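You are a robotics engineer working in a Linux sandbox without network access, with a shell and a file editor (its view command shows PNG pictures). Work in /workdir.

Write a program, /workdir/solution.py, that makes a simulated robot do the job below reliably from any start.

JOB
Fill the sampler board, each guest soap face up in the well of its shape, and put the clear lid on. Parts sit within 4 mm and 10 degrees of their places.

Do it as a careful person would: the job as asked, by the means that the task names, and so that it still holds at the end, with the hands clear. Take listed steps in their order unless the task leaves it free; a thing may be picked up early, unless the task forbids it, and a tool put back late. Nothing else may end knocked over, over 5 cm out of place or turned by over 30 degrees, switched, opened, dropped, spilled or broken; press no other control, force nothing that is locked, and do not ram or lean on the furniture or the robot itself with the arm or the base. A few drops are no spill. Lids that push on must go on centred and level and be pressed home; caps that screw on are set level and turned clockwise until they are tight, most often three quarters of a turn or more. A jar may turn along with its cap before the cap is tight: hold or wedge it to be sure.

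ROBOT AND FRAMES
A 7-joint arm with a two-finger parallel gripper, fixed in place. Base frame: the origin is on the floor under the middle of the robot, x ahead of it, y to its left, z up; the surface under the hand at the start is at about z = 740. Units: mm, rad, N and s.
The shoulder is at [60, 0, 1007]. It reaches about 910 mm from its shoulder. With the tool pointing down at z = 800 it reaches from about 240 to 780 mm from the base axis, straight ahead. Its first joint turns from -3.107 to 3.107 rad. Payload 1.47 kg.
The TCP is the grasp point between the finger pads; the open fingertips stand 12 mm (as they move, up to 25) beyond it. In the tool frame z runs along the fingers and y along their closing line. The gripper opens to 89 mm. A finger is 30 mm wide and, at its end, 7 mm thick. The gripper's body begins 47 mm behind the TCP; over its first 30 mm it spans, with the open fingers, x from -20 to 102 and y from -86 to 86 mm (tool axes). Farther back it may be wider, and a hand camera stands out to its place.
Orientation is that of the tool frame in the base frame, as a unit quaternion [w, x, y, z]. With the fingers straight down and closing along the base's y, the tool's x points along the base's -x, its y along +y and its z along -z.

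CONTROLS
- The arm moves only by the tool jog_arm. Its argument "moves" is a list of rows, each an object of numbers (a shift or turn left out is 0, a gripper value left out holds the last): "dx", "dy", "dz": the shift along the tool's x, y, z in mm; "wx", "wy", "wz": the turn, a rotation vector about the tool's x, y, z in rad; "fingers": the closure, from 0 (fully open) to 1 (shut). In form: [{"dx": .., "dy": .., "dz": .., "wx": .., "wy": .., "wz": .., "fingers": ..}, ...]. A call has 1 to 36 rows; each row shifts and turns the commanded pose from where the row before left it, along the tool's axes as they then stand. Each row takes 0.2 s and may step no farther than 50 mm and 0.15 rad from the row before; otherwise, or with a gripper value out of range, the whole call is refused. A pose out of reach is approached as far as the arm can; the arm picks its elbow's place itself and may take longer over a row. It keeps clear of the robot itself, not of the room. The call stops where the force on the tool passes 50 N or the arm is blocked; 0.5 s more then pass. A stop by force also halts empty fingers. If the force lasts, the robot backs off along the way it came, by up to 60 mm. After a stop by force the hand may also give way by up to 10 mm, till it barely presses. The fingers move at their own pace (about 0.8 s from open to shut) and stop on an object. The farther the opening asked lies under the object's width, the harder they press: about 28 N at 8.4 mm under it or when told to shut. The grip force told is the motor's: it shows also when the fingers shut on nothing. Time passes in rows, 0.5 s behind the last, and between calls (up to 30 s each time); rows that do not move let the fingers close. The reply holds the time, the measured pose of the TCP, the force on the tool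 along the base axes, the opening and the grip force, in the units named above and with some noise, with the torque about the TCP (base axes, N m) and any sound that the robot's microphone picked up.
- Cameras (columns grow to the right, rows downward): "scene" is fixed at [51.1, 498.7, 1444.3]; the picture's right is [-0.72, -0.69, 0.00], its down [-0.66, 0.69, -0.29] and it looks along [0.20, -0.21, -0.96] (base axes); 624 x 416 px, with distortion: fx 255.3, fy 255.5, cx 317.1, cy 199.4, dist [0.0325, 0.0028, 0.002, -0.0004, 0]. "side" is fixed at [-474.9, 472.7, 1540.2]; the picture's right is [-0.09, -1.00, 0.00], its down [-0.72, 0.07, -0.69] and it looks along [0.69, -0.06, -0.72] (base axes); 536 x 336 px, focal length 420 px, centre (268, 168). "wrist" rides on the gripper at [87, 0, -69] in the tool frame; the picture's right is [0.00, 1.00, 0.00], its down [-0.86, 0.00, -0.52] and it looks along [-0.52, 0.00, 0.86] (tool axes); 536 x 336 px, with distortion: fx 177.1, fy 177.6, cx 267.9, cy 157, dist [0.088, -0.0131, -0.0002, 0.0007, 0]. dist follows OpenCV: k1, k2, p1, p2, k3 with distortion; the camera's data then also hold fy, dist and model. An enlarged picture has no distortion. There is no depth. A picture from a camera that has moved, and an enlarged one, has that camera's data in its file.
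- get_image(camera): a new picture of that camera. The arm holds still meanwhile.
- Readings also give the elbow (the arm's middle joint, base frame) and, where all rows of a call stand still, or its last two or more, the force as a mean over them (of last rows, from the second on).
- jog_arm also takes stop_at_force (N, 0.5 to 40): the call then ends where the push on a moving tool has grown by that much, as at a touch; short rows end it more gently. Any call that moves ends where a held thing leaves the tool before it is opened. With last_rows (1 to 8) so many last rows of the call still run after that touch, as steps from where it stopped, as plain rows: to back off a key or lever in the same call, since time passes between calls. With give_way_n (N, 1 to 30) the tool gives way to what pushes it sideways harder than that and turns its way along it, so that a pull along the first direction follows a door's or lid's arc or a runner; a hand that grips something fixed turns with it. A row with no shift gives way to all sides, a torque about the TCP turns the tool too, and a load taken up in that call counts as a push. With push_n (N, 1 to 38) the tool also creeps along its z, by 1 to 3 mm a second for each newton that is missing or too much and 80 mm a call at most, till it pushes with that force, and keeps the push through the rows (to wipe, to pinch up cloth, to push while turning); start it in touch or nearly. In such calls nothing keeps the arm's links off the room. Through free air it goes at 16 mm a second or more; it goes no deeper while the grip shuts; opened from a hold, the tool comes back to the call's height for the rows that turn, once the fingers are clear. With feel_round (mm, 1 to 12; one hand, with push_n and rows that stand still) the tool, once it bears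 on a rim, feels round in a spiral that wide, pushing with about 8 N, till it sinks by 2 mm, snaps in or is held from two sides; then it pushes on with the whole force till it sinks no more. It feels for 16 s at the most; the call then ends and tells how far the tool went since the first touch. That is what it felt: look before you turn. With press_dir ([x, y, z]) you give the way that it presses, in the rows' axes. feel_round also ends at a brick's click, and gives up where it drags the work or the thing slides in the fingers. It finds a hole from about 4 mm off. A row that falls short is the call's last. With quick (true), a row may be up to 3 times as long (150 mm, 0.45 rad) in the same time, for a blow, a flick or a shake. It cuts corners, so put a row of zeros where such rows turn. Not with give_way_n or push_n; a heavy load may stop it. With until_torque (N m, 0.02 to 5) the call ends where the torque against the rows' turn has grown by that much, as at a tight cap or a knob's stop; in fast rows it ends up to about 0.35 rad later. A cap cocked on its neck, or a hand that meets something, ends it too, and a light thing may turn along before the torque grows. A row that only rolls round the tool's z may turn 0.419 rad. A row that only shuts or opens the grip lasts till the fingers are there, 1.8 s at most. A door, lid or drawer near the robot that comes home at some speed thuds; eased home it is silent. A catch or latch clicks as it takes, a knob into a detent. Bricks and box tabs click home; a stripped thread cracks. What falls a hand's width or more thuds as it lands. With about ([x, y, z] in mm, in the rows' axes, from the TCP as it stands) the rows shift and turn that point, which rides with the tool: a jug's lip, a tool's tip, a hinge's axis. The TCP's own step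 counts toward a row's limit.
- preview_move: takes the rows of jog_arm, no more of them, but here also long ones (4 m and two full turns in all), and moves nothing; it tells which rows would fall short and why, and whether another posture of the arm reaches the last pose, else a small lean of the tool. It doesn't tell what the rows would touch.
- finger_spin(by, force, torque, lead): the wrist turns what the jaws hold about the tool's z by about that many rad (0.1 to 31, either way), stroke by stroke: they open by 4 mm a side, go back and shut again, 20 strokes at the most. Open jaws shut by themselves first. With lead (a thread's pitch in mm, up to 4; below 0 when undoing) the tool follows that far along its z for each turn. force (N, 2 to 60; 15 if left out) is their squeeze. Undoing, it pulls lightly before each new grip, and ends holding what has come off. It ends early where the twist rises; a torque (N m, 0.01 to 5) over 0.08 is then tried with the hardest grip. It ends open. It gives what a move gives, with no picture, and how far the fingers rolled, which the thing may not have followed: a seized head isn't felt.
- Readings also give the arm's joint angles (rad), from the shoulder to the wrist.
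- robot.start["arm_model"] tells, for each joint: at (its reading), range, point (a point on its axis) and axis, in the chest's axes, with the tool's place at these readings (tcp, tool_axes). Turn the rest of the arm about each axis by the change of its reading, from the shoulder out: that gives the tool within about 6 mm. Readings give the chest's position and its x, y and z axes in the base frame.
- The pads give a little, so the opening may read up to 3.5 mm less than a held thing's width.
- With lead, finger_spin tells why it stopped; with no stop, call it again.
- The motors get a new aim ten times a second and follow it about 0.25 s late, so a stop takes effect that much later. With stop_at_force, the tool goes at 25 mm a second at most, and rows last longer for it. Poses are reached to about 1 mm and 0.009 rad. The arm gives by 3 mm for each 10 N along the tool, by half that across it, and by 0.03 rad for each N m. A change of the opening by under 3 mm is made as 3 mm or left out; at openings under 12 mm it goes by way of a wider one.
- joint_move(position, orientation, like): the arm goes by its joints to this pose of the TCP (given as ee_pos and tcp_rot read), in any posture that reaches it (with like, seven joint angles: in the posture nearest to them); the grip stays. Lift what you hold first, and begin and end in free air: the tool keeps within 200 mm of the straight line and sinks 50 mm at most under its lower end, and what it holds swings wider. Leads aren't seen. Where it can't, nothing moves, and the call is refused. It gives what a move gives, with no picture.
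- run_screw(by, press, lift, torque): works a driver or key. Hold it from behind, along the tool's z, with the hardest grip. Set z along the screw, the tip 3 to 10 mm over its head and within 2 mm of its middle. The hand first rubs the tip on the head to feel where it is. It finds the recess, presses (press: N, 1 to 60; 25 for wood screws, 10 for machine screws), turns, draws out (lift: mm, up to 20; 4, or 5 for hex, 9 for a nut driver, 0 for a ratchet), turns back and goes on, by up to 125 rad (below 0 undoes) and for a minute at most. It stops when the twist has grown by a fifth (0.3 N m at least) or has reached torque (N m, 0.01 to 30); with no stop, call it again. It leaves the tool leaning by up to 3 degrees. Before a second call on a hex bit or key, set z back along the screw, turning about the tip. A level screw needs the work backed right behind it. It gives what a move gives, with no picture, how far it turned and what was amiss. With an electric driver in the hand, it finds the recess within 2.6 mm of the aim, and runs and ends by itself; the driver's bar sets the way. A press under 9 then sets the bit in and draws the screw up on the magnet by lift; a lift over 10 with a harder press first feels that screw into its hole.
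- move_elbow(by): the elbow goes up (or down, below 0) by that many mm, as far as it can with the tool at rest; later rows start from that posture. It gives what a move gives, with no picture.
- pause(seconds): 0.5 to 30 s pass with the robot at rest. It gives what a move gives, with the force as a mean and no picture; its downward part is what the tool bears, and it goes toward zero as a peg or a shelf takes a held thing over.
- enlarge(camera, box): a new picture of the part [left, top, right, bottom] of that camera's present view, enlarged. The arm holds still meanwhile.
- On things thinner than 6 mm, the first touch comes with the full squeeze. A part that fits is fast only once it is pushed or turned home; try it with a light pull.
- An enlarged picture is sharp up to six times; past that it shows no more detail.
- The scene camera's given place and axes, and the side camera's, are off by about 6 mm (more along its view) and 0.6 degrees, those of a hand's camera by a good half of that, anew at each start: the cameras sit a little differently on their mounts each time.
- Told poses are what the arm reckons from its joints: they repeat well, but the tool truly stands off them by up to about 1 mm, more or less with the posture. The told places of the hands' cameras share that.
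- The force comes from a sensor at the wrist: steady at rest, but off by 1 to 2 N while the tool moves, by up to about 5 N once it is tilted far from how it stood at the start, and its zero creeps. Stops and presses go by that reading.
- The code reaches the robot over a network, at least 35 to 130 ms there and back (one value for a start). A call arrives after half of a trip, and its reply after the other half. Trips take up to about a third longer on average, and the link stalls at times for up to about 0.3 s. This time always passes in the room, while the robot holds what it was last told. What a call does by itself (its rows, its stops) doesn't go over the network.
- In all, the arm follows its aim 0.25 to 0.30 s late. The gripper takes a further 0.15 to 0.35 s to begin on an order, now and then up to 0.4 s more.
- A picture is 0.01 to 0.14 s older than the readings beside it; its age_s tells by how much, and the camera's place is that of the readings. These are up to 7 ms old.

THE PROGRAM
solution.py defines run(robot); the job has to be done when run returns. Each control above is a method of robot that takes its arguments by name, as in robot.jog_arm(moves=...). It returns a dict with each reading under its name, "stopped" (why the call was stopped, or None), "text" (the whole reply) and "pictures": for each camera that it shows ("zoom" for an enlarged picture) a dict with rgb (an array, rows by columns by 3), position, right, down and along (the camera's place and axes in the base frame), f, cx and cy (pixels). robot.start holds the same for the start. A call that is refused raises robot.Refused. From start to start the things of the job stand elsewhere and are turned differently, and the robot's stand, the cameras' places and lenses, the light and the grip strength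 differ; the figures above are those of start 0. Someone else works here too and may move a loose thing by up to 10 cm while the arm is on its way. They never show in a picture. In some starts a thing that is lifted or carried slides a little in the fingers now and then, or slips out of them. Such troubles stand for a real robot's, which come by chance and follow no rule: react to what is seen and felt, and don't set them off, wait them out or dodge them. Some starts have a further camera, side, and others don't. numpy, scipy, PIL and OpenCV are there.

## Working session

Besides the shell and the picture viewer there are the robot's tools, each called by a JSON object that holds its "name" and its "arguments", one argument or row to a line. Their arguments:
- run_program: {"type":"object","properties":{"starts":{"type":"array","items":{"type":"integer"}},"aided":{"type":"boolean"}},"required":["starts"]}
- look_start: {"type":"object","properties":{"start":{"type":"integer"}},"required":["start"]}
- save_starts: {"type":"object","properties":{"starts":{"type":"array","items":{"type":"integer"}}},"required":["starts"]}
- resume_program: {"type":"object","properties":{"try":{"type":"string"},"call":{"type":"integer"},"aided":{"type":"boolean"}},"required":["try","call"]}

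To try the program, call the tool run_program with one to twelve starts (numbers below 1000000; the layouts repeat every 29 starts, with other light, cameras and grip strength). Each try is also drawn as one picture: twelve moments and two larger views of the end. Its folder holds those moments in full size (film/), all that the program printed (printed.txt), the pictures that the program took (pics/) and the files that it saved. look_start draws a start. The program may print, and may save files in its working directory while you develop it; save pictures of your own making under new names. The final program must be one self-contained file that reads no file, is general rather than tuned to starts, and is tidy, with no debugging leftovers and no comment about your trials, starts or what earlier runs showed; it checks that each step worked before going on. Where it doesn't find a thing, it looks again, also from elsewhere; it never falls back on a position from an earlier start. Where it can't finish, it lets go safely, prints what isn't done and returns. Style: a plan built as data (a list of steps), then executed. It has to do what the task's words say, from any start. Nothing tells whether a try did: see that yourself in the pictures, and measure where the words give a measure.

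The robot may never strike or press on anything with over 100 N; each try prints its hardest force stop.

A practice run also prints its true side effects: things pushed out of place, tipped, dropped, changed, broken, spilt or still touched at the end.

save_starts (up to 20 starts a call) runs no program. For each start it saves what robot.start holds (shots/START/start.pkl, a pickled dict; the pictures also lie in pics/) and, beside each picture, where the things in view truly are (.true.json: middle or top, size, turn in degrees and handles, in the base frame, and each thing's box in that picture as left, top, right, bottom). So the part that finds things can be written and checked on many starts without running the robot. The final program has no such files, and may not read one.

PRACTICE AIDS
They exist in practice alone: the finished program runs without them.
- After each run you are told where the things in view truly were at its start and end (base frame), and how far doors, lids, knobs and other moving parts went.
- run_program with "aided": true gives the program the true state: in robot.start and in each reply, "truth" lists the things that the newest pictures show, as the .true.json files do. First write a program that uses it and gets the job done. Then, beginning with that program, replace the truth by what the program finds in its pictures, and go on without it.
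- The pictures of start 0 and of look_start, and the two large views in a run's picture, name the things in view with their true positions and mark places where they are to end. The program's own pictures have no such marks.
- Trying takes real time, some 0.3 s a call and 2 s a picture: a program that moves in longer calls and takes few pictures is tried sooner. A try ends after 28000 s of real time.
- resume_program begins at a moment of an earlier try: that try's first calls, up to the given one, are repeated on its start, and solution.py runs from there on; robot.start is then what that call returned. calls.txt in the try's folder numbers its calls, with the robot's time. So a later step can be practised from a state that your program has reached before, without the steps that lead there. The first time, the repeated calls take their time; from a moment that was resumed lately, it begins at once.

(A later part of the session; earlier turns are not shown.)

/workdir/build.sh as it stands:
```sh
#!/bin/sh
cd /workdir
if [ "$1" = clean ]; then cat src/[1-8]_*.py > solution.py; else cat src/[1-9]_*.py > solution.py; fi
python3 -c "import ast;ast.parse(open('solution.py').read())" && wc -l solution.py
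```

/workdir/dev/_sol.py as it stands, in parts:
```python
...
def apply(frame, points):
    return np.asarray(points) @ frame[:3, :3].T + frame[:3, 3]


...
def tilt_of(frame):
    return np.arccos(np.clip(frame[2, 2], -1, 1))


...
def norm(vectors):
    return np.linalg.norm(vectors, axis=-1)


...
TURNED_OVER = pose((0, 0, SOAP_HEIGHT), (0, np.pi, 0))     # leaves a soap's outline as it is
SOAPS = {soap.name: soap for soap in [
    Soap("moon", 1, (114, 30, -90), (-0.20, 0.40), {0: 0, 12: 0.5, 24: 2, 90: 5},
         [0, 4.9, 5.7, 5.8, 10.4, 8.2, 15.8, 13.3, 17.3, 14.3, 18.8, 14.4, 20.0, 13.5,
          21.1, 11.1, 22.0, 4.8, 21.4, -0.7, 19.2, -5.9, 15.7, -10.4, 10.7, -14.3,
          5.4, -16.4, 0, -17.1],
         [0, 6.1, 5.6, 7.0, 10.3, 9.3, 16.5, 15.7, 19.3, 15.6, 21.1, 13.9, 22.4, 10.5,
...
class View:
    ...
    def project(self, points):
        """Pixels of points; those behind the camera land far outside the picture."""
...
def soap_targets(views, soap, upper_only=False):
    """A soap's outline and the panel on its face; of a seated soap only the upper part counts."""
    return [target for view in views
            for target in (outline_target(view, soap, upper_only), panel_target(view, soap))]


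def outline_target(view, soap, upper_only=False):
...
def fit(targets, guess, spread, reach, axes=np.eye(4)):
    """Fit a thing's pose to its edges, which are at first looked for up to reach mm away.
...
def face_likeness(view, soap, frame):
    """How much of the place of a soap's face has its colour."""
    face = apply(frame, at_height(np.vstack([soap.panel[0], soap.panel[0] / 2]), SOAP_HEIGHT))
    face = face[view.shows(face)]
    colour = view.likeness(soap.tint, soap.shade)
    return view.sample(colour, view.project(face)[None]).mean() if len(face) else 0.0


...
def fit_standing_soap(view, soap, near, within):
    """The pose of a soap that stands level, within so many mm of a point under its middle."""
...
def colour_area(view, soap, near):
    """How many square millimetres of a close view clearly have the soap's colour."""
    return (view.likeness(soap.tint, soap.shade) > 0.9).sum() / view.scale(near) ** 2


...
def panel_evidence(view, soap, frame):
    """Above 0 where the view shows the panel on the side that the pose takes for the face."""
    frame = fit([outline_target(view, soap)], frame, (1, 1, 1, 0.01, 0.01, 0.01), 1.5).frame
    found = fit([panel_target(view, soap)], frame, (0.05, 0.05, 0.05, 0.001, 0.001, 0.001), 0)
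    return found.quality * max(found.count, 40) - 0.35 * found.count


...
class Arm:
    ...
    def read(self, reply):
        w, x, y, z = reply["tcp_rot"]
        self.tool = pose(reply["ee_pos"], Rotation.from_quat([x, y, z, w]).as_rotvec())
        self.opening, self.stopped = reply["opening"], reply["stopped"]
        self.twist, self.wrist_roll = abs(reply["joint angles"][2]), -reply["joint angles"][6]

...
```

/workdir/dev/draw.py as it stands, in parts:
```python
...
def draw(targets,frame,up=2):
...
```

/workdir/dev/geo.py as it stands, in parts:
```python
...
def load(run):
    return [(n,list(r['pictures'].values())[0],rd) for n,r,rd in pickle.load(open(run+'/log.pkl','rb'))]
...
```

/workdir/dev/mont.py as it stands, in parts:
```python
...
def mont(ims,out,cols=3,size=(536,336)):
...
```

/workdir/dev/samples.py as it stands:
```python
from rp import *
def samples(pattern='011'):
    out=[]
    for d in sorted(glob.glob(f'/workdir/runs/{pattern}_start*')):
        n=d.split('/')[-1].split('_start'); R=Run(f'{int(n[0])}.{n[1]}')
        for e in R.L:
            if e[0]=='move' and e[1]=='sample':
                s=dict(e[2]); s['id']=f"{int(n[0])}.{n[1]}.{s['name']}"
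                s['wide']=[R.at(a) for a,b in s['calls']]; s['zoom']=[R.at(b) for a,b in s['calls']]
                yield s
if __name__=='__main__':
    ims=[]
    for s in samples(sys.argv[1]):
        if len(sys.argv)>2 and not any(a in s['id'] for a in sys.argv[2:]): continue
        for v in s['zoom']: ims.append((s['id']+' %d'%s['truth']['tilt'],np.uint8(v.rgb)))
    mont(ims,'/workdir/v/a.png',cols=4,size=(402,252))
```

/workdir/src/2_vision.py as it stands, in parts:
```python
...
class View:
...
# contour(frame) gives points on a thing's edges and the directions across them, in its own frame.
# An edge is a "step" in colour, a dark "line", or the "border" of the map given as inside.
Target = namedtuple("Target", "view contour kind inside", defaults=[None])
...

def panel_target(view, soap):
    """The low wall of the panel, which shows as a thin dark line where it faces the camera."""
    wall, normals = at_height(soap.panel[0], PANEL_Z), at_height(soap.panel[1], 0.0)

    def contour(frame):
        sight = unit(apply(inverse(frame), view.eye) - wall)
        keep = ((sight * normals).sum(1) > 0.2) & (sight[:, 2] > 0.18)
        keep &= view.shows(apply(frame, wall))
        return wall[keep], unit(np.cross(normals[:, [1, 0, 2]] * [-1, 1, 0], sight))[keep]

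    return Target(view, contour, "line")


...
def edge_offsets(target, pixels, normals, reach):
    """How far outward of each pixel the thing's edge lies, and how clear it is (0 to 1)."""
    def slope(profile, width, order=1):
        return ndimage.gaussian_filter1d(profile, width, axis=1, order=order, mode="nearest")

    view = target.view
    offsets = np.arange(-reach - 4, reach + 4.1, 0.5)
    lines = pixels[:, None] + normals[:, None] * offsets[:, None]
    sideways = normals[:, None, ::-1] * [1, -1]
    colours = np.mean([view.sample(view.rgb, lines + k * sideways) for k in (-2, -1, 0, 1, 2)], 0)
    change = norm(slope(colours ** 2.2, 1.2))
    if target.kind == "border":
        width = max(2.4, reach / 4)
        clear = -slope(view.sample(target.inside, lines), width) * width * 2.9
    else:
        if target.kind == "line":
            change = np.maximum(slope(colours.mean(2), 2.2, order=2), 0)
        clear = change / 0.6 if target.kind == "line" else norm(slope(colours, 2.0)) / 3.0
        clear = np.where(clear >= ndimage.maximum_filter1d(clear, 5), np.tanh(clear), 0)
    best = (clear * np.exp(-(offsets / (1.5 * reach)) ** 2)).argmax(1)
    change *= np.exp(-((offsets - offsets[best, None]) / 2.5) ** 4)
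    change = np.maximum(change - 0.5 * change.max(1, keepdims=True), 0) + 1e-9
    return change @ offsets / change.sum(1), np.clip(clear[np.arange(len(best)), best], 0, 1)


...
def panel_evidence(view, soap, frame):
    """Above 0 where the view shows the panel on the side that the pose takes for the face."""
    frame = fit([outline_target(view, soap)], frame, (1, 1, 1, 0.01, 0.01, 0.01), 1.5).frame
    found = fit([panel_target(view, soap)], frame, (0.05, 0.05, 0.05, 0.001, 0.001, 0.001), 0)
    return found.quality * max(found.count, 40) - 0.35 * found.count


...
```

```bash
cd /workdir/dev && sleep 100; cat /tmp/survey.txt; cat > t12.py <<'EOF'
from samples import *
import time
P={}
for k in ('011','012'): P.update(pickle.load(open('/tmp/t6_%s.pkl'%k,'rb')))
for k in ('011','012'):
  for s in samples(k):
    so=SOAPS[s['name']]; F=P[s['id']]
    V=s['zoom'][:3]
    e=[[panel_evidence(v,so,G) for v in V] for G in (F,F@TURNED_OVER)]
    c=np.array(s['truth']['centre'])
    st=fit_standing_soap(V[0],so,np.r_[c[:2]+[4,-3],s['table_z']],15)
    print('%-16s tilt %3.0f true %3d z %.0f'%(s['id'],np.degrees(tilt_of(F)),s['truth']['tilt'],c[2]),'right',np.round(e[0]),'wrong',np.round(e[1]),'standing q %.2f face %.2f panel %.0f'%(st.quality,face_likeness(V[0],so,st.frame),panel_evidence(V[0],so,st.frame)),'area %.0f'%colour_area(V[0],so,c),flush=True)
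EOF
python3 t12.py
```

```text
0 3 sampler:1/1 clear:2/0 17 3.6
0 2 sampler:1/1 clear:2/0 17 2.4
1 3 sampler:7/-1 clear:19/1 21 4.4
1 2 sampler:7/-1 clear:6/1 21 2.6
2 3 sampler:4/0 clear:6/1 20 3.5
2 2 sampler:7/0 clear:6/1 19 3.6
3 3 sampler:6/1 clear:2/0 22 4.5
3 2 sampler:6/1 clear:14/0 22 2.7
4 3 sampler:10/0 clear:9/0 triangle[31] 29 3.5
4 2 sampler:10/0 clear:18/0 triangle[31] 29 2.6
5 3 sampler:8/-1 clear:1/-1 16 2.5
5 2 sampler:4/-1 clear:12/-1 16 2.4
6 3 sampler:2/-1 clear:4/-1 23 3.9
6 2 sampler:2/-1 clear:4/-1 23 2.4
7 3 sampler:12/-1 clear:9/1 square[230   7] 23 2.7
7 2 sampler:5/-1 clear:4/-1 square[230  12] 23 2.1
8 3 sampler:4/0 clear:10/0 23 3.0
8 2 sampler:4/0 clear:10/0 23 2.2
9 3 sampler:18/2 clear:4/0 23 3.1
9 2 sampler:5/-2 clear:4/0 23 2.0
10 3 sampler:3/1 clear:7/0 23 3.7
10 2 sampler:3/1 clear:7/0 23 3.0
11 3 sampler:9/1 clear:5/-1 16 2.6
11 2 sampler:9/1 clear:7/-1 16 3.2
12 3 sampler:6/0 clear:5/1 23 3.1
12 2 sampler:6/0 clear:4/1 22 1.9
13 3 sampler:1/-2 clear:10/-1 23 2.8
13 2 sampler:1/-2 clear:4/-1 23 2.0
14 3 sampler:15/1 clear:3/0 22 3.1
14 2 sampler:15/1 clear:22/0 22 3.1
15 3 sampler:5/-1 clear:6/0 23 4.2
15 2 sampler:5/-1 clear:12/0 23 2.5
16 3 sampler:7/0 clear:5/0 24 2.9
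16 2 sampler:7/0 clear:5/0 24 2.2
17 3 sampler:2/-1 clear:24/0 21 4.5
17 2 sampler:2/-1 clear:3/0 21 3.0
18 3 sampler:8/0 clear:6/1 22 4.6
18 2 sampler:8/0 clear:8/1 22 3.0
19 3 sampler:4/0 clear:16/0 14 3.1
19 2 sampler:4/0 clear:9/0 14 2.1
20 3 sampler:2/-1 clear:2/1 23 3.0
20 2 sampler:2/-1 clear:2/1 23 2.2
21 3 sampler:9/1 clear:6/-1 17 2.7
21 2 sampler:9/1 clear:10/-1 17 2.0
22 3 sampler:6/0 clear:7/0 23 2.6
22 2 sampler:2/0 clear:7/0 23 2.0
23 3 sampler:11/-1 clear:12/0 26 2.6
23 2 sampler:11/-1 clear:12/0 26 2.0
24 3 sampler:16/-1 clear:11/1 23 2.6
24 2 sampler:1/1 clear:11/1 23 1.9
25 3 sampler:3/1 clear:4/0 21 2.5
25 2 sampler:5/1 clear:4/0 oval[32] 21 1.9
26 3 sampler:12/-2 clear:19/-1 17 2.6
26 2 sampler:12/-2 clear:19/-1 17 2.0
27 3 sampler:2/-1 clear:2/0 24 2.7
27 2 sampler:2/-1 clear:2/0 24 1.9
28 3 sampler:1/0 clear:7/0 20 2.6
28 2 sampler:1/-2 clear:7/0 oval[] 20 1.8
11.12.clover     tilt   0 true   0 z 773 right [16. 20. 14.] wrong [0. 0. 0.] standing q 0.43 face 1.00 panel -5 area 1150
11.12.heart      tilt  90 true  90 z 774 right [ 0.  0. 25.] wrong [  0. -20.   0.] standing q 0.33 face 0.85 panel -5 area 991
11.12.hexagon    tilt   0 true   0 z 785 right [11. 22. 21.] wrong [0. 0. 0.] standing q 0.47 face 1.00 panel -6 area 1352
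11.12.triangle   tilt   0 true   0 z 752 right [21. 21. 22.] wrong [0. 0. 0.] standing q 0.95 face 1.00 panel 21 area 1066
11.12.star       tilt  90 true  90 z 757 right [0. 0. 0.] wrong [-12.   0. -12.] standing q 0.24 face 1.00 panel -9 area 1178
11.12.square     tilt  90 true  90 z 757 right [ 0. 32.  0.] wrong [ -9.   0. -17.] standing q 0.42 face 0.85 panel -14 area 821
11.12.diamond    tilt  90 true  90 z 754 right [20. 11.  0.] wrong [  0.   0. -16.] standing q 0.32 face 1.00 panel -7 area 1347
11.13.triangle   tilt 180 true 180 z 752 right [0. 0. 0.] wrong [-11. -11. -11.] standing q 0.79 face 1.00 panel -11 area 1156
11.13.clover     tilt   0 true   0 z 773 right [18. 20.  2.] wrong [0. 0. 0.] standing q 0.45 face 1.00 panel -6 area 1145
11.13.drop       tilt  89 true  90 z 751 right [ 0. 24.  0.] wrong [  0.   0. -15.] standing q 0.41 face 0.95 panel -3 area 889
11.13.oval       tilt  90 true  90 z 787 right [ 0.  0. 11.] wrong [  0. -12.   0.] standing q 0.28 face 1.00 panel -4 area 1183
11.13.moon       tilt   1 true   0 z 752 right [24. 24. 24.] wrong [0. 0. 0.] standing q 0.94 face 1.00 panel 24 area 1194
11.13.hexagon    tilt 179 true 180 z 752 right [0. 0. 0.] wrong [-10. -12. -12.] standing q 0.82 face 1.00 panel -10 area 1335
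11.13.heart      tilt  90 true  90 z 759 right [0. 0. 0.] wrong [-16.   0.   0.] standing q 0.42 face 0.84 panel -8 area 1152
12.14.square     tilt   1 true   0 z 773 right [17. 17. -6.] wrong [0. 0. 0.] standing q 0.61 face 1.00 panel -9 area 1107
12.14.diamond    tilt  78 true  78 z 768 right [  6.   0. -17.] wrong [0. 0. 0.] standing q 0.36 face 0.83 panel 0 area 884
12.14.star       tilt  28 true  28 z 769 right [ 0. 10. -4.] wrong [0. 0. 0.] standing q 0.35 face 1.00 panel -1 area 1003
12.14.clover     tilt  49 true  48 z 773 right [ -9.   1. -13.] wrong [0. 0. 0.] standing q 0.45 face 1.00 panel -1 area 1324
12.14.heart      tilt  90 true  90 z 753 right [32.  0. 12.] wrong [  0. -18.   0.] standing q 0.38 face 0.96 panel 0 area 871
12.14.drop       tilt   0 true   0 z 785 right [18. 18.  8.] wrong [0. 0. 0.] standing q 0.43 face 1.00 panel -9 area 1070
12.14.hexagon    tilt   1 true   0 z 785 right [21. 23. 21.] wrong [0. 0. 0.] standing q 0.41 face 1.00 panel -12 area 1340
12.15.square     tilt  90 true  90 z 778 right [ 0.  0. 34.] wrong [  0. -16.   0.] standing q 0.40 face 0.86 panel -9 area 770
12.15.diamond    tilt   0 true   0 z 773 right [31. 16.  8.] wrong [0. 0. 0.] standing q 0.45 face 1.00 panel -16 area 916
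12.15.hexagon    tilt  62 true  62 z 774 right [ 6. -5.  0.] wrong [0. 0. 0.] standing q 0.31 face 1.00 panel -6 area 1562
12.15.oval       tilt 180 true 180 z 773 right [0. 0. 0.] wrong [-14.  -9.  -7.] standing q 0.35 face 1.00 panel -15 area 1029
12.15.star       tilt   0 true   0 z 785 right [11. 21. 17.] wrong [0. 0. 0.] standing q 0.56 face 1.00 panel -0 area 1387
12.16.square     tilt   0 true   0 z 773 right [17. 34. 28.] wrong [0. 0. 0.] standing q 0.50 face 1.00 panel -14 area 1107
12.16.heart      tilt  90 true  90 z 768 right [ 0.  0. 25.] wrong [  0. -13.   0.] standing q 0.44 face 0.92 panel -1 area 1045
12.16.hexagon    tilt  90 true  90 z 779 right [28. 21.  0.] wrong [0. 0. 0.] standing q 0.34 face 0.99 panel -2 area 1412
12.16.moon       tilt   0 true   0 z 785 right [18. 21. 27.] wrong [0. 0. 0.] standing q 0.49 face 1.00 panel -9 area 1201
12.16.triangle   tilt   0 true   0 z 785 right [22. 21. 22.] wrong [0. 0. 0.] standing q 0.50 face 1.00 panel -12 area 1139
12.17.square     tilt  41 true  40 z 770 right [ 8. 17.  0.] wrong [0. 0. 0.] standing q 0.38 face 0.21 panel -9 area 1062
12.17.diamond    tilt   0 true   0 z 773 right [15. 30. 17.] wrong [0. 0. 0.] standing q 0.39 face 1.00 panel -8 area 1045
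12.17.clover     tilt   0 true   0 z 773 right [18. 21.  7.] wrong [0. 0. 0.] standing q 0.37 face 1.00 panel -2 area 1116
12.17.hexagon    tilt  90 true  90 z 758 right [ 0.  0. 14.] wrong [-18. -12.   0.] standing q 0.25 face 0.97 panel -5 area 1208
12.17.triangle   tilt  90 true  90 z 784 right [0. 0. 0.] wrong [-21.   0. -10.] standing q 0.35 face 0.97 panel -11 area 1140
12.18.diamond    tilt  22 true  22 z 769 right [31. 31. 16.] wrong [0. 0. 0.] standing q 0.33 face 0.97 panel -16 area 767
12.18.oval       tilt  53 true  53 z 771 right [29. 10. 14.] wrong [0. 0. 0.] standing q 0.42 face 0.93 panel -1 area 1031
12.18.star       tilt   0 true   0 z 786 right [21. 21. 21.] wrong [0. 0. 0.] standing q 0.39 face 0.62 panel 0 area 1073
12.18.moon       tilt  28 true  29 z 772 right [ 7. 20. 17.] wrong [0. 0. 0.] standing q 0.47 face 1.00 panel -5 area 1069
12.18.hexagon    tilt   0 true   0 z 785 right [22. 21. 22.] wrong [0. 0. 0.] standing q 0.47 face 1.00 panel -12 area 1363
```

```bash
cd /workdir/dev && cat > t13.py <<'EOF'
from samples import *
P={}
for k in ('011','012'): P.update(pickle.load(open('/tmp/t6_%s.pkl'%k,'rb')))
ims=[]
for s in samples('012'):
    if s['id'] not in sys.argv[1:]: continue
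    so=SOAPS[s['name']]; F=P[s['id']]
    for v in s['zoom'][:3]:
        G=fit([outline_target(v,so)],F,(1,1,1,.01,.01,.01),1.5).frame
        im=draw(soap_targets([v],so),G,3); c=np.int32(v.project(apply(G,(0,0,12)))*3)
        x0=np.clip(c[0]-300,0,im.shape[1]-600); y0=np.clip(c[1]-250,0,im.shape[0]-500)
        ims.append((s['id']+' %.0f'%panel_evidence(v,so,F),im[y0:y0+500,x0:x0+600]))
mont(ims,'/workdir/v/a.png',cols=3,size=(540,450))
EOF
python3 t13.py 12.14.diamond 12.14.clover 12.15.hexagon
```

```text
(no output)
```

View /workdir/v/a.png

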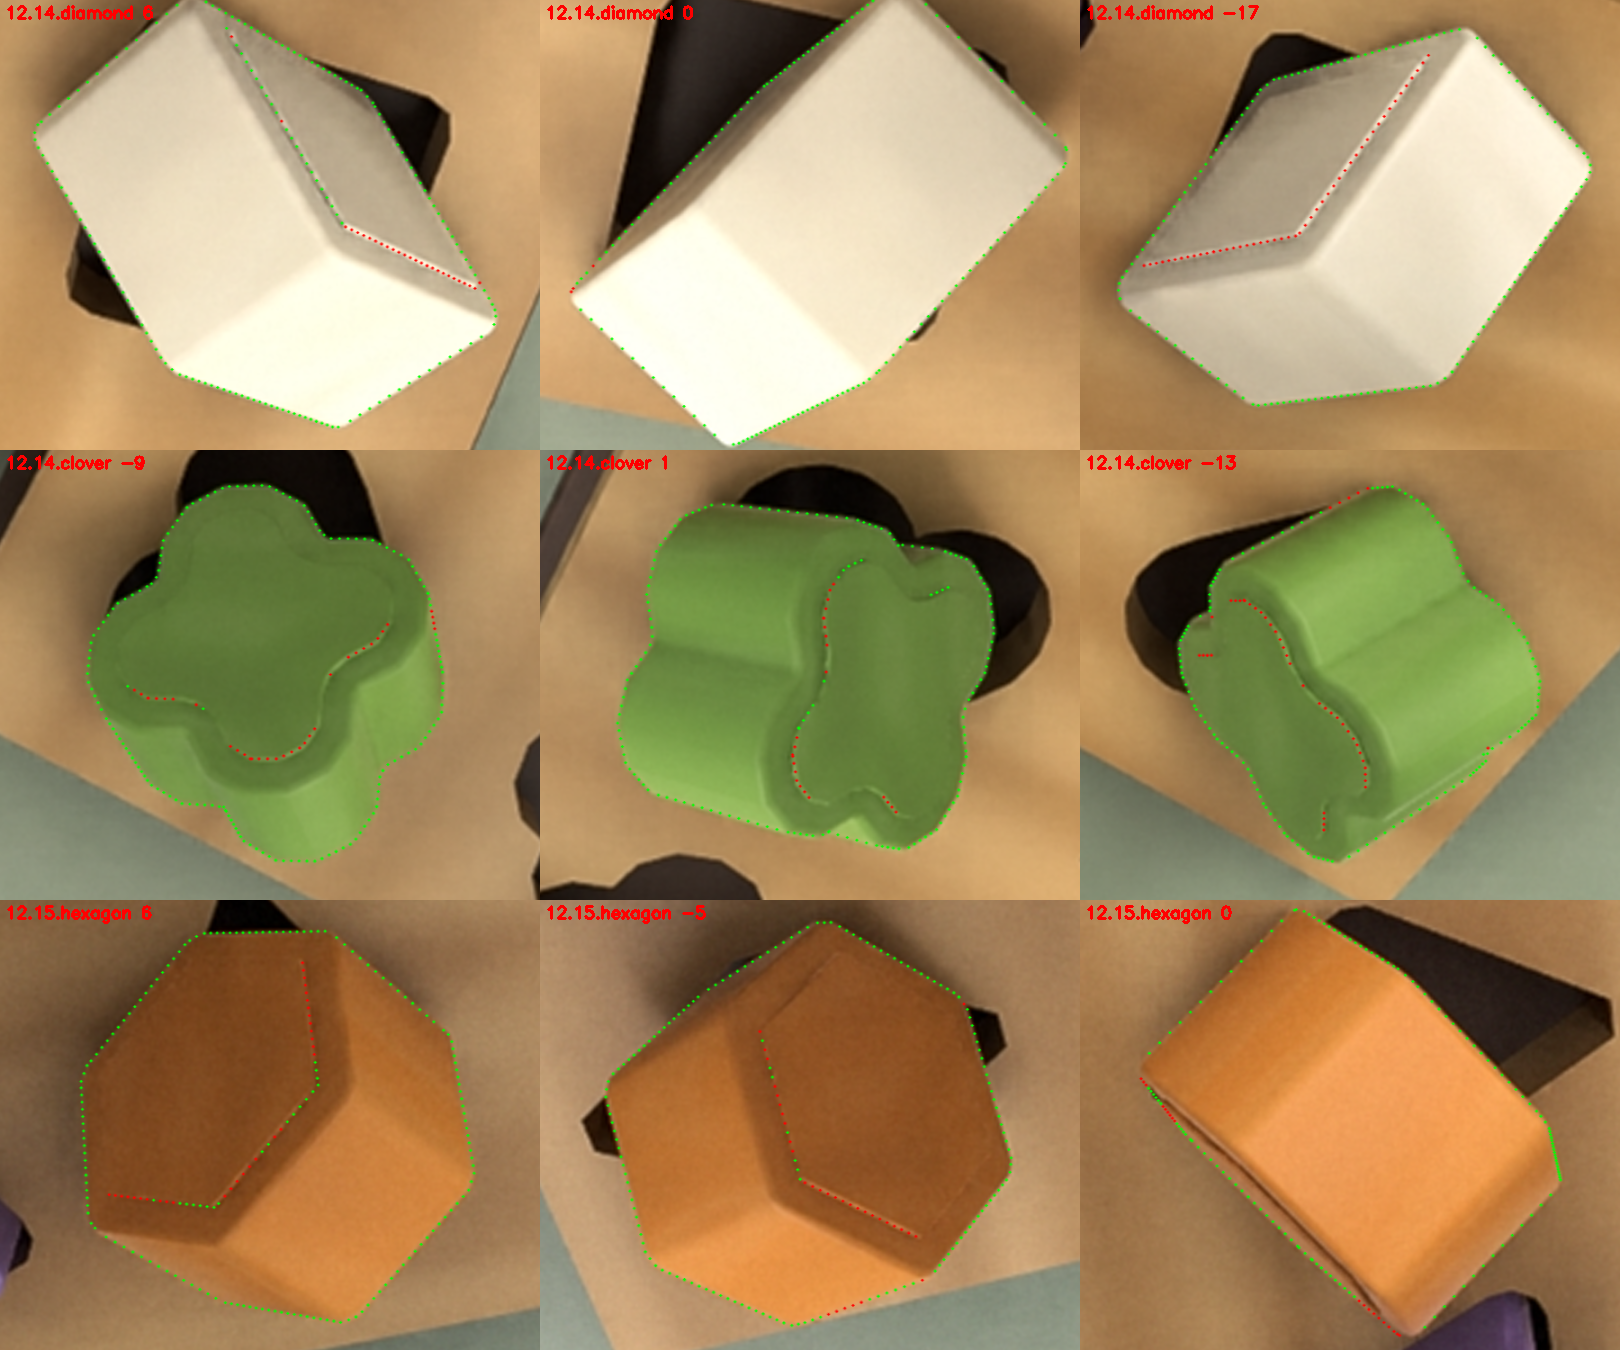

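```bash
cd /workdir && python3 - <<'EOF'
p='src/2_vision.py'; s=open(p).read()
s=s.replace('''# An edge is a "step" in colour, a dark "line", or the "border" of the map given as inside.''','''# An edge is a "step" in colour, a "dark" or "bright" line, or the "border" of the map inside.''')
s=s.replace('''def panel_target(view, soap):
    """The low wall of the panel, which shows as a thin dark line where it faces the camera."""''','''def panel_target(view, soap, kind="dark"):
    """The panel's low wall, a thin line where it faces the camera; dark on an upright soap."""''')
s=s.replace('''    return Target(view, contour, "line")''','''    return Target(view, contour, kind)''')
s=s.replace('''        if target.kind == "line":
            change = np.maximum(slope(colours.mean(2), 2.2, order=2), 0)
        clear = change / 0.6 if target.kind == "line" else norm(slope(colours, 2.0)) / 3.0
''','''        if target.kind != "step":
            bend = slope(colours.mean(2), 2.2, order=2)
            change = np.maximum(bend if target.kind == "dark" else -bend, 0)
        clear = norm(slope(colours, 2.0)) / 3.0 if target.kind == "step" else change / 0.6
''')
s=s.replace('''    found = fit([panel_target(view, soap)], frame, (0.05, 0.05, 0.05, 0.001, 0.001, 0.001), 0)
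    return found.quality * max(found.count, 40) - 0.35 * found.count
''','''    dark, bright = (fit([panel_target(view, soap, kind)], frame, (0.05,) * 3 + (0.001,) * 3, 0)
                    for kind in ("dark", "bright"))
    return (dark.quality + bright.quality) * max(dark.count, 40) - 0.35 * dark.count
''')
open(p,'w').write(s)
EOF
cd dev && python3 t12.py | cut -c1-140
```

```text
11.12.clover     tilt   0 true   0 z 773 right [17. 20. 22.] wrong [0. 0. 0.] standing q 0.43 face 1.00 panel 1 area 1150
11.12.heart      tilt  90 true  90 z 774 right [ 0.  0. 26.] wrong [  0. -20.   0.] standing q 0.33 face 0.85 panel 7 area 991
11.12.hexagon    tilt   0 true   0 z 785 right [11. 22. 21.] wrong [0. 0. 0.] standing q 0.47 face 1.00 panel 1 area 1352
11.12.triangle   tilt   0 true   0 z 752 right [22. 21. 23.] wrong [0. 0. 0.] standing q 0.95 face 1.00 panel 22 area 1066
11.12.star       tilt  90 true  90 z 757 right [0. 0. 0.] wrong [-9.  0. -8.] standing q 0.24 face 1.00 panel -9 area 1178
11.12.square     tilt  90 true  90 z 757 right [ 0. 46.  0.] wrong [ -9.   0. -17.] standing q 0.42 face 0.85 panel 12 area 821
11.12.diamond    tilt  90 true  90 z 754 right [22. 34.  0.] wrong [  0.   0. -15.] standing q 0.32 face 1.00 panel -6 area 1347
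11.13.triangle   tilt 180 true 180 z 752 right [0. 0. 0.] wrong [ -9.  -8. -11.] standing q 0.79 face 1.00 panel -9 area 1156
11.13.clover     tilt   0 true   0 z 773 right [18. 20. 22.] wrong [0. 0. 0.] standing q 0.45 face 1.00 panel 4 area 1145
11.13.drop       tilt  89 true  90 z 751 right [ 0. 24.  0.] wrong [  0.   0. -12.] standing q 0.41 face 0.95 panel 6 area 889
11.13.oval       tilt  90 true  90 z 787 right [ 0.  0. 58.] wrong [ 0. -4.  0.] standing q 0.28 face 1.00 panel -4 area 1183
11.13.moon       tilt   1 true   0 z 752 right [24. 24. 26.] wrong [0. 0. 0.] standing q 0.94 face 1.00 panel 24 area 1194
11.13.hexagon    tilt 179 true 180 z 752 right [0. 0. 0.] wrong [ -7. -12. -12.] standing q 0.82 face 1.00 panel -9 area 1335
11.13.heart      tilt  90 true  90 z 759 right [0. 0. 0.] wrong [-14.   0.   0.] standing q 0.42 face 0.84 panel -4 area 1152
12.14.square     tilt   1 true   0 z 773 right [17. 31. 19.] wrong [0. 0. 0.] standing q 0.61 face 1.00 panel 17 area 1107
12.14.diamond    tilt  78 true  78 z 768 right [46.  0. 31.] wrong [0. 0. 0.] standing q 0.36 face 0.83 panel 0 area 884
12.14.star       tilt  28 true  28 z 769 right [ 0. 17. 22.] wrong [0. 0. 0.] standing q 0.35 face 1.00 panel 3 area 1003
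12.14.clover     tilt  49 true  48 z 773 right [21. 27. 16.] wrong [0. 0. 0.] standing q 0.45 face 1.00 panel -1 area 1324
12.14.heart      tilt  90 true  90 z 753 right [37.  0. 14.] wrong [  0. -18.   0.] standing q 0.38 face 0.96 panel 0 area 871
12.14.drop       tilt   0 true   0 z 785 right [18. 18. 21.] wrong [0. 0. 0.] standing q 0.43 face 1.00 panel 6 area 1070
12.14.hexagon    tilt   1 true   0 z 785 right [21. 23. 21.] wrong [0. 0. 0.] standing q 0.41 face 1.00 panel -12 area 1340
12.15.square     tilt  90 true  90 z 778 right [ 0.  0. 59.] wrong [  0. -15.   0.] standing q 0.40 face 0.86 panel -9 area 770
12.15.diamond    tilt   0 true   0 z 773 right [31. 16. 30.] wrong [0. 0. 0.] standing q 0.45 face 1.00 panel 0 area 916
12.15.hexagon    tilt  62 true  62 z 774 right [44. 21.  0.] wrong [0. 0. 0.] standing q 0.31 face 1.00 panel -4 area 1562
12.15.oval       tilt 180 true 180 z 773 right [0. 0. 0.] wrong [-14.  -9.  -7.] standing q 0.35 face 1.00 panel -13 area 1029
12.15.star       tilt   0 true   0 z 785 right [11. 21. 18.] wrong [0. 0. 0.] standing q 0.56 face 1.00 panel 3 area 1387
12.16.square     tilt   0 true   0 z 773 right [17. 34. 54.] wrong [0. 0. 0.] standing q 0.50 face 1.00 panel 10 area 1107
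12.16.heart      tilt  90 true  90 z 768 right [ 0.  0. 25.] wrong [  0. -12.   0.] standing q 0.44 face 0.92 panel 5 area 1045
12.16.hexagon    tilt  90 true  90 z 779 right [36. 21.  0.] wrong [0. 0. 0.] standing q 0.34 face 0.99 panel 2 area 1412
12.16.moon       tilt   0 true   0 z 785 right [18. 21. 27.] wrong [0. 0. 0.] standing q 0.49 face 1.00 panel 2 area 1201
12.16.triangle   tilt   0 true   0 z 785 right [23. 21. 23.] wrong [0. 0. 0.] standing q 0.50 face 1.00 panel 7 area 1139
12.17.square     tilt  41 true  40 z 770 right [33. 17.  0.] wrong [0. 0. 0.] standing q 0.38 face 0.21 panel -9 area 1062
12.17.diamond    tilt   0 true   0 z 773 right [15. 30. 33.] wrong [0. 0. 0.] standing q 0.39 face 1.00 panel -8 area 1045
12.17.clover     tilt   0 true   0 z 773 right [18. 21. 17.] wrong [0. 0. 0.] standing q 0.37 face 1.00 panel 5 area 1116
12.17.hexagon    tilt  90 true  90 z 758 right [ 0.  0. 32.] wrong [-18. -10.   0.] standing q 0.25 face 0.97 panel -4 area 1208
12.17.triangle   tilt  90 true  90 z 784 right [0. 0. 0.] wrong [-21.   0.  -9.] standing q 0.35 face 0.97 panel -11 area 1140
12.18.diamond    tilt  22 true  22 z 769 right [31. 31. 16.] wrong [0. 0. 0.] standing q 0.33 face 0.97 panel -15 area 767
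12.18.oval       tilt  53 true  53 z 771 right [62. 25. 55.] wrong [0. 0. 0.] standing q 0.42 face 0.93 panel 1 area 1031
12.18.star       tilt   0 true   0 z 786 right [21. 21. 22.] wrong [0. 0. 0.] standing q 0.39 face 0.62 panel 4 area 1073
12.18.moon       tilt  28 true  29 z 772 right [ 7. 36. 36.] wrong [0. 0. 0.] standing q 0.47 face 1.00 panel 20 area 1069
12.18.hexagon    tilt   0 true   0 z 785 right [22. 23. 22.] wrong [0. 0. 0.] standing q 0.47 face 1.00 panel -10 area 1363
```

```bash
cd /workdir && ./build.sh
```

```text
1825 solution.py
```

{"name": "run_program", "arguments": {
  "starts": [4]
}}

```text
start 4: the program ran to its end; ended at 464 s after 283 calls; force stops 0; side effects: none; picture: runs/013_start4/film.png
truly, at the start (base frame, mm): sampler board middle [434.0, -302.0, 750.0], turned -52.0 degrees; heart guest soap middle [636.0, -100.0, 752.0], turned 128.0 degrees; star guest soap middle [401.0, -474.0, 752.0], turned 60.0 degrees; hexagon guest soap middle [621.0, -275.0, 752.0], turned -4.0 degrees; oval guest soap middle [722.0, 2.0, 752.0], turned 17.0 degrees; moon guest soap middle [266.0, -319.0, 752.0], turned -99.0 degrees; clover guest soap middle [534.0, 16.0, 752.0], turned 46.0 degrees; drop guest soap middle [191.0, -355.0, 752.0], turned -38.0 degrees; square guest soap middle [507.0, -123.0, 752.0], turned -171.0 degrees; triangle guest soap middle [870.0, -192.0, 752.0], turned -22.0 degrees; diamond guest soap middle [632.0, 48.0, 752.0], turned 75.0 degrees; clear sampler lid middle [291.0, -620.0, 771.0], turned 148.0 degrees
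truly, at the end (base frame, mm): sampler board middle [434.0, -302.0, 750.0], turned -52.0 degrees; heart guest soap middle [389.0, -195.0, 762.0], turned -52.0 degrees; star guest soap middle [422.0, -239.0, 762.0], turned 92.0 degrees; hexagon guest soap middle [459.0, -284.0, 762.0], turned 8.0 degrees; oval guest soap middle [494.0, -329.0, 762.0], turned 128.0 degrees; moon guest soap middle [527.0, -373.0, 762.0], turned -52.0 degrees; clover guest soap middle [342.0, -230.0, 762.0], turned 38.0 degrees; drop guest soap middle [377.0, -276.0, 762.0], turned -52.0 degrees; square guest soap middle [411.0, -321.0, 762.0], turned 127.0 degrees; triangle guest soap middle [447.0, -372.0, 762.0], turned -172.0 degrees; diamond guest soap middle [481.0, -412.0, 762.0], turned -52.0 degrees; clear sampler lid middle [435.0, -302.0, 780.0], turned -52.0 degrees
72]
   [255] fit_held_soap q 0.88 n 162 [ 0.09  0.   -0.05 -1.02  0.87  1.65] 
   [255] fit glimpse_board  q 0.57 n  25 [-0.03  0.2  -0.03 -0.02  0.02  0.3 ]
   [255] misfit 0.43 [ 0.3  -0.23 14.3  -3.4  -6.05 -2.39]
   [259] fit shows_seated   q 0.91 n  85 [ 0.29  0.09 -0.38  0.87 -0.93 -2.12]
done: seat the oval soap
   [261] fit see_board      q 1.00 n 111 [-0.19 -0.24  0.04  0.02  0.    0.5 ]
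   [262] fit see_board      q 1.00 n 146 [-0.09 -0.12  0.09  0.03  0.01 -1.1 ]
   [262] fit shows_seated   q 0.96 n 114 [-0.23  0.43 -0.1  -0.26 -0.36 -4.08]
   [262] fit shows_seated   q 0.98 n  99 [ 0.14 -0.12 -0.05  0.14  0.01  2.45]
   [262] fit shows_seated   q 1.00 n  79 [ 0.32 -0.81  0.07  1.43  0.34 -0.22]
   [262] fit shows_seated   q 1.00 n  79 [ 0.11 -0.74 -0.16  0.44 -0.7   4.67]
   [262] fit shows_seated   q 1.00 n  96 [ 0.39 -0.43 -0.12  0.77 -0.12 -2.88]
   [262] fit shows_seated   q 0.99 n  81 [ 0.35  0.31 -0.14 -0.17  0.26 -6.2 ]
   [262] fit shows_seated   q 1.00 n 111 [ 0.41 -0.73  0.13  0.85  0.41  0.61]
   [262] fit shows_seated   q 1.00 n  91 [ 0.34 -0.21 -0.06  0.14  0.24 -2.39]
   [262] fit shows_seated   q 1.00 n  97 [ -0.03  -0.47  -0.     0.59  -0.18 -12.44]
   [262] fit shows_seated   q 0.99 n  82 [ 0.34  0.27 -0.14  0.23  0.05  2.21]
done: check the wells
   [265] fit find_lid       q 1.00 n 432 [-0.78 -1.15 -0.31 -0.35 -0.58 -2.3 ]
   [265] best_move cost 0.4 direct 
   [267] fit measure_again  q 1.00 n 376 [-0.19  0.43  0.49 -0.1   0.04 -3.23]
   [270] fit measure_again  q 1.00 n 258 [ 0.26 -0.21  0.15 -0.06  0.11 -1.48]
   [270] pick ('lid', array([ 291.53, -620.47,  740.04]), 'tilt 0.00 width 27.8 opening 27.6 roll -0.88 twist 0.09', array([ 0.27,  0.16, -0.09, -2.4 , -0.77,  2.79])) 
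   [273] fit_held_lid q 0.94 n 260 [ 0.13  0.07 -0.04  0.14  2.46 -6.27] 
   [274] fit see_board      q 0.97 n 235 [ 0.37  0.27 -0.09  0.02 -0.01 -0.73]
   [274] misfit 0.69 [ 0.39 -0.38 58.94 -2.69 -2.29  1.35]
   [277] fit_held_lid q 0.98 n 261 [ 0.03  0.06  0.01  0.24 -0.22 -0.31] 
   [277] fit glimpse_board  q 0.62 n 111 [-0.06  0.01  0.09 -0.02  0.02  0.07]
   [277] misfit 0.36 [-0.06 -0.1  14.58  1.17  5.9   1.46]
   [278] stop: stopped in row 13: the force on the tool changed by as much as was asked; the commanded po [-0.7, 0.4, -1.8] 27.6
   [278] short [-0.3   0.34  1.63  4.08 -2.04 -0.51]
done: put the lid on
   [283] fit check_lid      q 0.97 n 412 [-0.47  0.09  0.03  1.79 -8.12  0.42]
done: check the lid
calls 283 pics 127 real 331 cpu 56
```

```bash
cd /workdir && cut -c1-170 runs/013_start4/printed.txt | head -150
```

```text
done: look over the table
   [2] fit see_board      q 0.59 n 780 [-7.55 -8.13 -1.56  5.17 -1.89 -7.32]
   [2] fit see_board      q 0.59 n 779 [-1.54 -2.14 -1.55  5.37 -2.04 -7.33]
   [2] fit see_board      q 1.00 n 768 [-1.57 -2.18 -1.65 -0.95  8.11 -7.1 ]
   [4] fit see_board      q 1.00 n 791 [-0.14  0.24  0.44  1.7  -0.97 -0.57]
   [6] fit see_board      q 1.00 n 950 [ 2.84 -4.41 -0.26 -9.18 -4.42 -0.09]
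   [8] fit see_board      q 1.00 n 851 [-0.88 -0.14  1.4   0.9  -0.01  1.47]
   [10] fit see_board      q 1.00 n 914 [ 1.84  6.46 -2.65 13.78 -2.29 -3.33]
   [12] fit see_board      q 1.00 n 950 [ 1.52  0.84  1.11  1.7  -3.4   1.71]
   [12] solve_mount (array([-0.8 , -0.51, -2.86,  5.91, -2.49, -3.88]), array([ 434.77, -302.17,  740.35]), np.float64(-52.33), np.float64(0.41)) 
done: measure the board
   [14] untwist twist 0.10 roll -0.01 
   [17] fit_standing_soap moon q 0.95 n 189 face 1.00 [ 1.27 -2.33 -0.02] 
   [17] panel_evidence 19.2 
   [17] best_move cost 0.7 direct 
   [19] fit_soap_again q 0.01 n 195 [ 0.43 -0.49 -0.    0.    0.   69.05] 
seat the moon soap: the moon is not where it was
   [24] fit_standing_soap moon q 0.01 n 209 face 0.00 [ 1.81 15.15  0.  ] 
   [24] colour_area 344 
   [30] panel_evidence 24.7 
   [30] panel_evidence 0.0 
   [30] panel_evidence 28.0 
   [30] panel_evidence 0.0 
   [30] panel_evidence 0.0 
   [30] panel_evidence 0.0 
   [30] fit_fallen_soap moon q 0.97 n 367 [ 317.84 -369.93  740.57] yaw 164 tilt 0 (12.3 s)
   [30] best_move cost 0.7 direct 
   [32] fit_soap_again q 0.99 n 195 [ 0.04 -0.06 -0.04  0.11  0.05 -1.92] 
   [35] fit_soap_again q 0.96 n 195 [0.39 0.01 0.06 0.12 0.04 1.15] 
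   [35] pick ('moon', array([ 317.84, -369.93,  740.57]), 'tilt 0.01 width 44.0 opening 44.0 roll -0.84 twist 0.05', array([ 0.06, -0.02, -0.81, -1.95, -1.51,  2.44])) 
   [37] fit_held_soap q 0.87 n 195 [-0.03  0.08 -0.04 -2.    6.46 -1.95] 
   [38] fit see_board      q 1.00 n 673 [ 0.1  -0.2   0.14 -0.57 -0.07  0.01]
   [38] misfit 0.90 [ 0.49  0.75 58.29 -4.37 -3.58 -0.28]
   [40] fit_held_soap q 0.94 n 194 [ 0.15 -0.01 -0.1  -2.63 -1.88 -1.34] 
   [40] fit glimpse_board  q 0.93 n  72 [ 0.1  -0.07 -0.12 -0.12  0.09 -0.3 ]
   [40] misfit 0.92 [ 0.17 -0.9  14.52 -4.31 -0.24  0.36]
   [44] fit shows_seated   q 1.00 n 115 [-0.1   0.74  0.02 -0.02  0.32  1.13]
done: seat the moon soap
   [47] fit_standing_soap star q 0.96 n 192 face 1.00 [-0.21 -0.38 -0.04] 
   [47] panel_evidence 16.2 
   [47] best_move cost 0.6 direct 
   [49] fit_soap_again q 1.00 n 193 [-0.11  0.14  0.25  0.06  0.01 -1.4 ] 
   [52] fit_soap_again q 0.97 n 191 [ 0.88  0.28  0.    0.02  0.05 -0.18] 
   [52] pick ('star', array([ 402.84, -474.19,  740.31]), 'tilt 0.00 width 38.8 opening 38.8 roll 0.07 twist 0.09', array([ 0.09,  0.21, -0.41, -1.55, -2.29,  2.72])) 
   [54] fit_held_soap q 0.94 n 191 [-0.2   0.04  0.21 -1.44  2.77 -1.29] 
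   [55] fit see_board      q 1.00 n 759 [-0.05  0.1   0.05 -0.08  0.18  0.62]
   [55] misfit 0.76 [ 0.45 -0.54 58.39 -0.01 -3.8  -2.77]
   [57] fit_held_soap q 0.98 n 191 [ 0.   -0.01  0.04 -1.01 -0.05  0.51] 
   [57] fit glimpse_board  q 0.94 n  90 [ 0.05  0.04  0.03 -0.04 -0.01 -0.26]
   [57] misfit 0.43 [ 0.31  0.26 15.14 -4.64 -0.95  1.44]
   [58] stop: stopped in row 13: the force on the tool changed by as much as was asked; the commanded po [0.2, 0.2, 0.3] 38.8
   [58] short [ 0.34 -0.17  1.75 -2.1   4.41  1.24]
   [62] fit shows_seated   q 1.00 n  99 [ 0.26 -0.03  0.01  0.22  1.11  5.64]
done: seat the star soap
   [65] fit_standing_soap triangle q 0.97 n 153 face 1.00 [-2.94 -0.47 -0.24] 
   [65] panel_evidence 0.0 
   [65] colour_area 1368 
   [71] panel_evidence 20.5 
   [71] panel_evidence 0.0 
   [71] panel_evidence 0.0 
   [71] panel_evidence 0.0 
   [71] panel_evidence 0.0 
   [71] panel_evidence 0.0 
   [71] fit_fallen_soap triangle q 0.99 n 459 [ 869.66 -196.89  740.32] yaw 98 tilt 2 (5.6 s)
   [71] best_move cost 7.6 stop [ 362.57 -471.22  740.35] yaw -20 tilt 0 
   [73] fit_soap_again q 0.95 n 153 [ 0.18 -0.06 -0.1  -0.05  0.31 -4.45] 
   [76] fit_soap_again q 0.91 n 117 [ 0.03  0.18  0.05 -0.04 -0.01 -7.74] 
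   [76] pick ('triangle', array([ 869.66, -196.89,  740.32]), 'tilt 0.56 width 36.7 opening 36.8 roll -0.38 twist 0.11', array([-0.86,  0.56,  0.14, -2.97, -0.74,  8.95])
   [79] stop: stopped in row 10: the force on the tool changed by as much as was asked; the commanded po [-0.5, 0.3, 0.8] 36.8
   [79] short [ 0.45 -0.11 12.85  0.05 -2.   -0.61]
   [85] fit_standing_soap triangle q 0.99 n 186 face 1.00 [-1.4   0.24 -0.29] 
   [85] panel_evidence 22.5 
   [85] best_move cost 0.6 direct 
   [87] fit_soap_again q 1.00 n 187 [-0.76  0.16  0.17  0.06 -0.24  2.32] 
   [90] fit_soap_again q 0.83 n 180 [-0.17  0.61 -0.22  0.02 -0.1  -0.91] 
   [90] pick ('triangle', array([ 363.05, -470.25,  740.06]), 'tilt 0.00 width 36.7 opening 36.8 roll 0.68 twist 0.07', array([-0.18, -0.1 ,  0.53,  2.04,  0.71,  1.3 ]))
   [92] fit_held_soap q 0.92 n 186 [ 0.02  0.    0.    2.83 -1.72  2.46] 
   [93] fit see_board      q 1.00 n 815 [-0.11  0.07  0.1  -0.29 -0.36 -0.14]
   [93] misfit 0.23 [-0.06  0.22 59.16  4.22  1.53 -0.07]
   [95] fit_held_soap q 0.90 n 176 [ 0.04 -0.13 -0.07  0.9  -1.63 -1.7 ] 
   [95] fit glimpse_board  q 0.94 n 124 [ 0.15 -0.13 -0.14  0.04 -0.01 -0.05]
   [95] misfit 0.55 [ 0.5   0.11 14.63  3.19 -4.34  1.45]
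   [99] fit shows_seated   q 0.99 n 116 [-0.03 -0.67 -0.27 -0.58 -0.93  3.6 ]
done: seat the triangle soap
   [102] fit_standing_soap heart q 1.00 n 182 face 1.00 [ 2.68  1.96 -0.16] 
   [102] panel_evidence 26.8 
   [102] best_move cost 1.3 direct 
   [104] fit_soap_again q 1.00 n 185 [ 0.05 -0.5  -0.07  0.07 -0.05  0.53] 
   [107] fit_soap_again q 0.99 n 178 [ 0.55 -0.5   0.13  0.05 -0.08 -0.77] 
   [107] pick ('heart', array([635.91, -99.63, 740.19]), 'tilt 0.00 width 35.7 opening 35.6 roll 1.31 twist 0.40', array([-0.1 , -0.34,  0.88,  2.51,  1.59, -3.58])) 
   [109] fit_held_soap q 0.96 n 179 [  4.11   0.12   0.52  -1.05 -63.51  18.32] 
   [110] fit see_board      q 1.00 n 530 [0.3  0.04 0.24 0.25 0.07 0.18]
   [110] misfit 4.47 [  0.06  -4.12  58.66  67.8  -11.23 -15.4 ]
   [112] fit_held_soap q 0.94 n 180 [ 0.05 -0.   -0.   -0.39  0.72 -0.08] 
   [112] fit glimpse_board  q 1.00 n  45 [-0.15 -0.17  0.1   0.2   0.04  0.6 ]
   [112] misfit 0.71 [-0.62 -0.13 14.57 -4.84 -5.37 -4.44]
   [113] stop: stopped in row 13: the force on the tool changed by as much as was asked; the commanded po [-0.3, 0.3, 0.3] 35.6
   [113] short [ 0.17 -0.66  1.16 -0.76 -2.33  2.91]
   [117] fit shows_seated   q 1.00 n 110 [ 0.42 -0.78 -0.54 -1.29  1.22  2.47]
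done: seat the heart soap
   [120] fit_standing_soap hexagon q 1.00 n 185 face 0.97 [ 0.14 -0.07 -0.21] 
   [120] panel_evidence 21.5 
   [120] best_move cost 0.7 direct 
   [122] fit_soap_again q 0.98 n 186 [ 0.21  0.26  0.03  0.06 -0.08 -2.35] 
   [125] fit_soap_again q 0.96 n 160 [ 0.05  0.73  0.05  0.12 -0.06  4.33] 
   [125] pick ('hexagon', array([ 620.89, -274.89,  740.14]), 'tilt 0.00 width 36.4 opening 36.4 roll -0.22 twist 0.16', array([-0.12,  0.08, -0.04,  0.49, -3.18, -4.04])
   [126] stop: stopped in row 6: the held thing left the tool; the commanded pose is now the measured one [-0.4, -0.2, 0.0] 0.0
   [126] short [ 38.77   1.32   0.23   1.95   0.81 -42.46]
seat the hexagon soap: the hexagon slipped out of the fingers
   [132] fit_standing_soap hexagon q 0.20 n 186 face 0.25 [-13.93 -10.45  -0.01] 
   [132] colour_area 289 
   [138] panel_evidence 0.0 
   [138] panel_evidence 0.0 
   [138] panel_evidence 0.0 
   [138] panel_evidence 0.0 
   [138] panel_evidence 0.0 
   [138] panel_evidence 0.0 
   [138] fit_fallen_soap hexagon q 0.33 n 374 [ 461.14 -321.51  748.76] yaw -5 tilt 65 (3.4 s)
   [141] fit_standing_soap hexagon q 1.00 n 169 face 1.00 [-0.31 -1.02 -0.09] 
   [141] panel_evidence 11.1 
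   [141] best_move cost 0.7 direct 
   [143] fit_soap_again q 0.98 n 187 [-0.43  0.13 -0.01  0.09 -0.07  2.19] 
   [146] fit_soap_again q 0.94 n 162 [ 0.08  0.16  0.03  0.11 -0.1   0.01] 
   [146] pick ('hexagon', array([ 586.14, -277.46,  740.26]), 'tilt 0.00 width 36.4 opening 36.4 roll -0.19 twist 0.27', array([-0.48,  0.07,  0.34, -0.67,  0.89, -2.26])
   [148] fit_held_soap q 0.85 n 162 [-0.08 -0.03  0.1   1.77  3.59  0.15] 
   [149] fit see_board      q 1.00 n 607 [-0.2   0.2  -0.08 -0.2  -0.12 -0.32]
   [149] misfit 0.68 [ 0.4   0.55 59.16  1.99 -1.26 -0.14]
   [151] fit_held_soap q 0.88 n 162 [ 0.01 -0.09  0.02  3.39 -0.5   3.5 ] 
   [151] fit glimpse_board  q 0.94 n  66 [ 0.31 -0.1  -0.36 -0.09 -0.16 -0.28]
   [151] misfit 0.52 [ 0.3  -0.33 14.43  4.76 -2.58 -3.46]
   [155] fit shows_seated   q 0.99 n 115 [-0.17 -0.28 -0.07 -0.1  -0.86  2.78]
done: seat the hexagon soap
   [158] fit_standing_soap clover q 0.96 n 194 face 1.00 [-0.12  0.34 -0.05] 
   [158] panel_evidence 20.1 
   [158] best_move cost 0.9 direct 
   [160] fit_soap_again q 0.95 n 191 [ 0.12  0.1   0.28  0.05 -0.04 -1.42] 
   [163] fit_soap_again q 0.95 n 164 [-0.07 -0.25 -0.32 -0.03 -0.01 -0.61] 
   [163] pick ('clover', array([534.05,  16.19, 740.3 ]), 'tilt 0.00 width 34.4 opening 34.4 roll -0.26 twist 0.52', array([-0.4 , -0.13, -0.45,  0.37,  0.95,  1.38])) 
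   [165] fit_held_soap q 0.92 n 165 [-0.12  0.04  0.03 -1.77  1.22  0.55] 
   [166] fit see_board      q 1.00 n 425 [-0.26  0.13  0.32  0.19  0.28 -0.19]
   [166] misfit 1.17 [ 1.05 -0.44 58.54 -5.59 -4.26 -1.83]
   [168] fit_held_soap q 0.93 n 166 [ 0.01  0.03  0.03 -1.46  0.17 -1.22] 
   [168] fit glimpse_board  q 1.00 n  50 [ 0.27 -0.06  0.01 -0.02  0.1  -0.64]
   [168] misfit 0.49 [-0.37  0.32 13.91 -3.38  2.26  0.09]
   [172] fit shows_seated   q 0.99 n  98 [ 0.47  0.3  -0.09  0.12 -0.35  2.6 ]
done: seat the clover soap
   [175] fit_standing_soap diamond q 1.00 n 173 face 1.00 [0.13 1.22 0.09] 
   [175] panel_evidence 15.6 
   [175] best_move cost 1.1 direct 
   [177] fit_soap_again q 0.99 n 173 [-0.04  0.21  0.26  0.03  0.07  0.17] 
```

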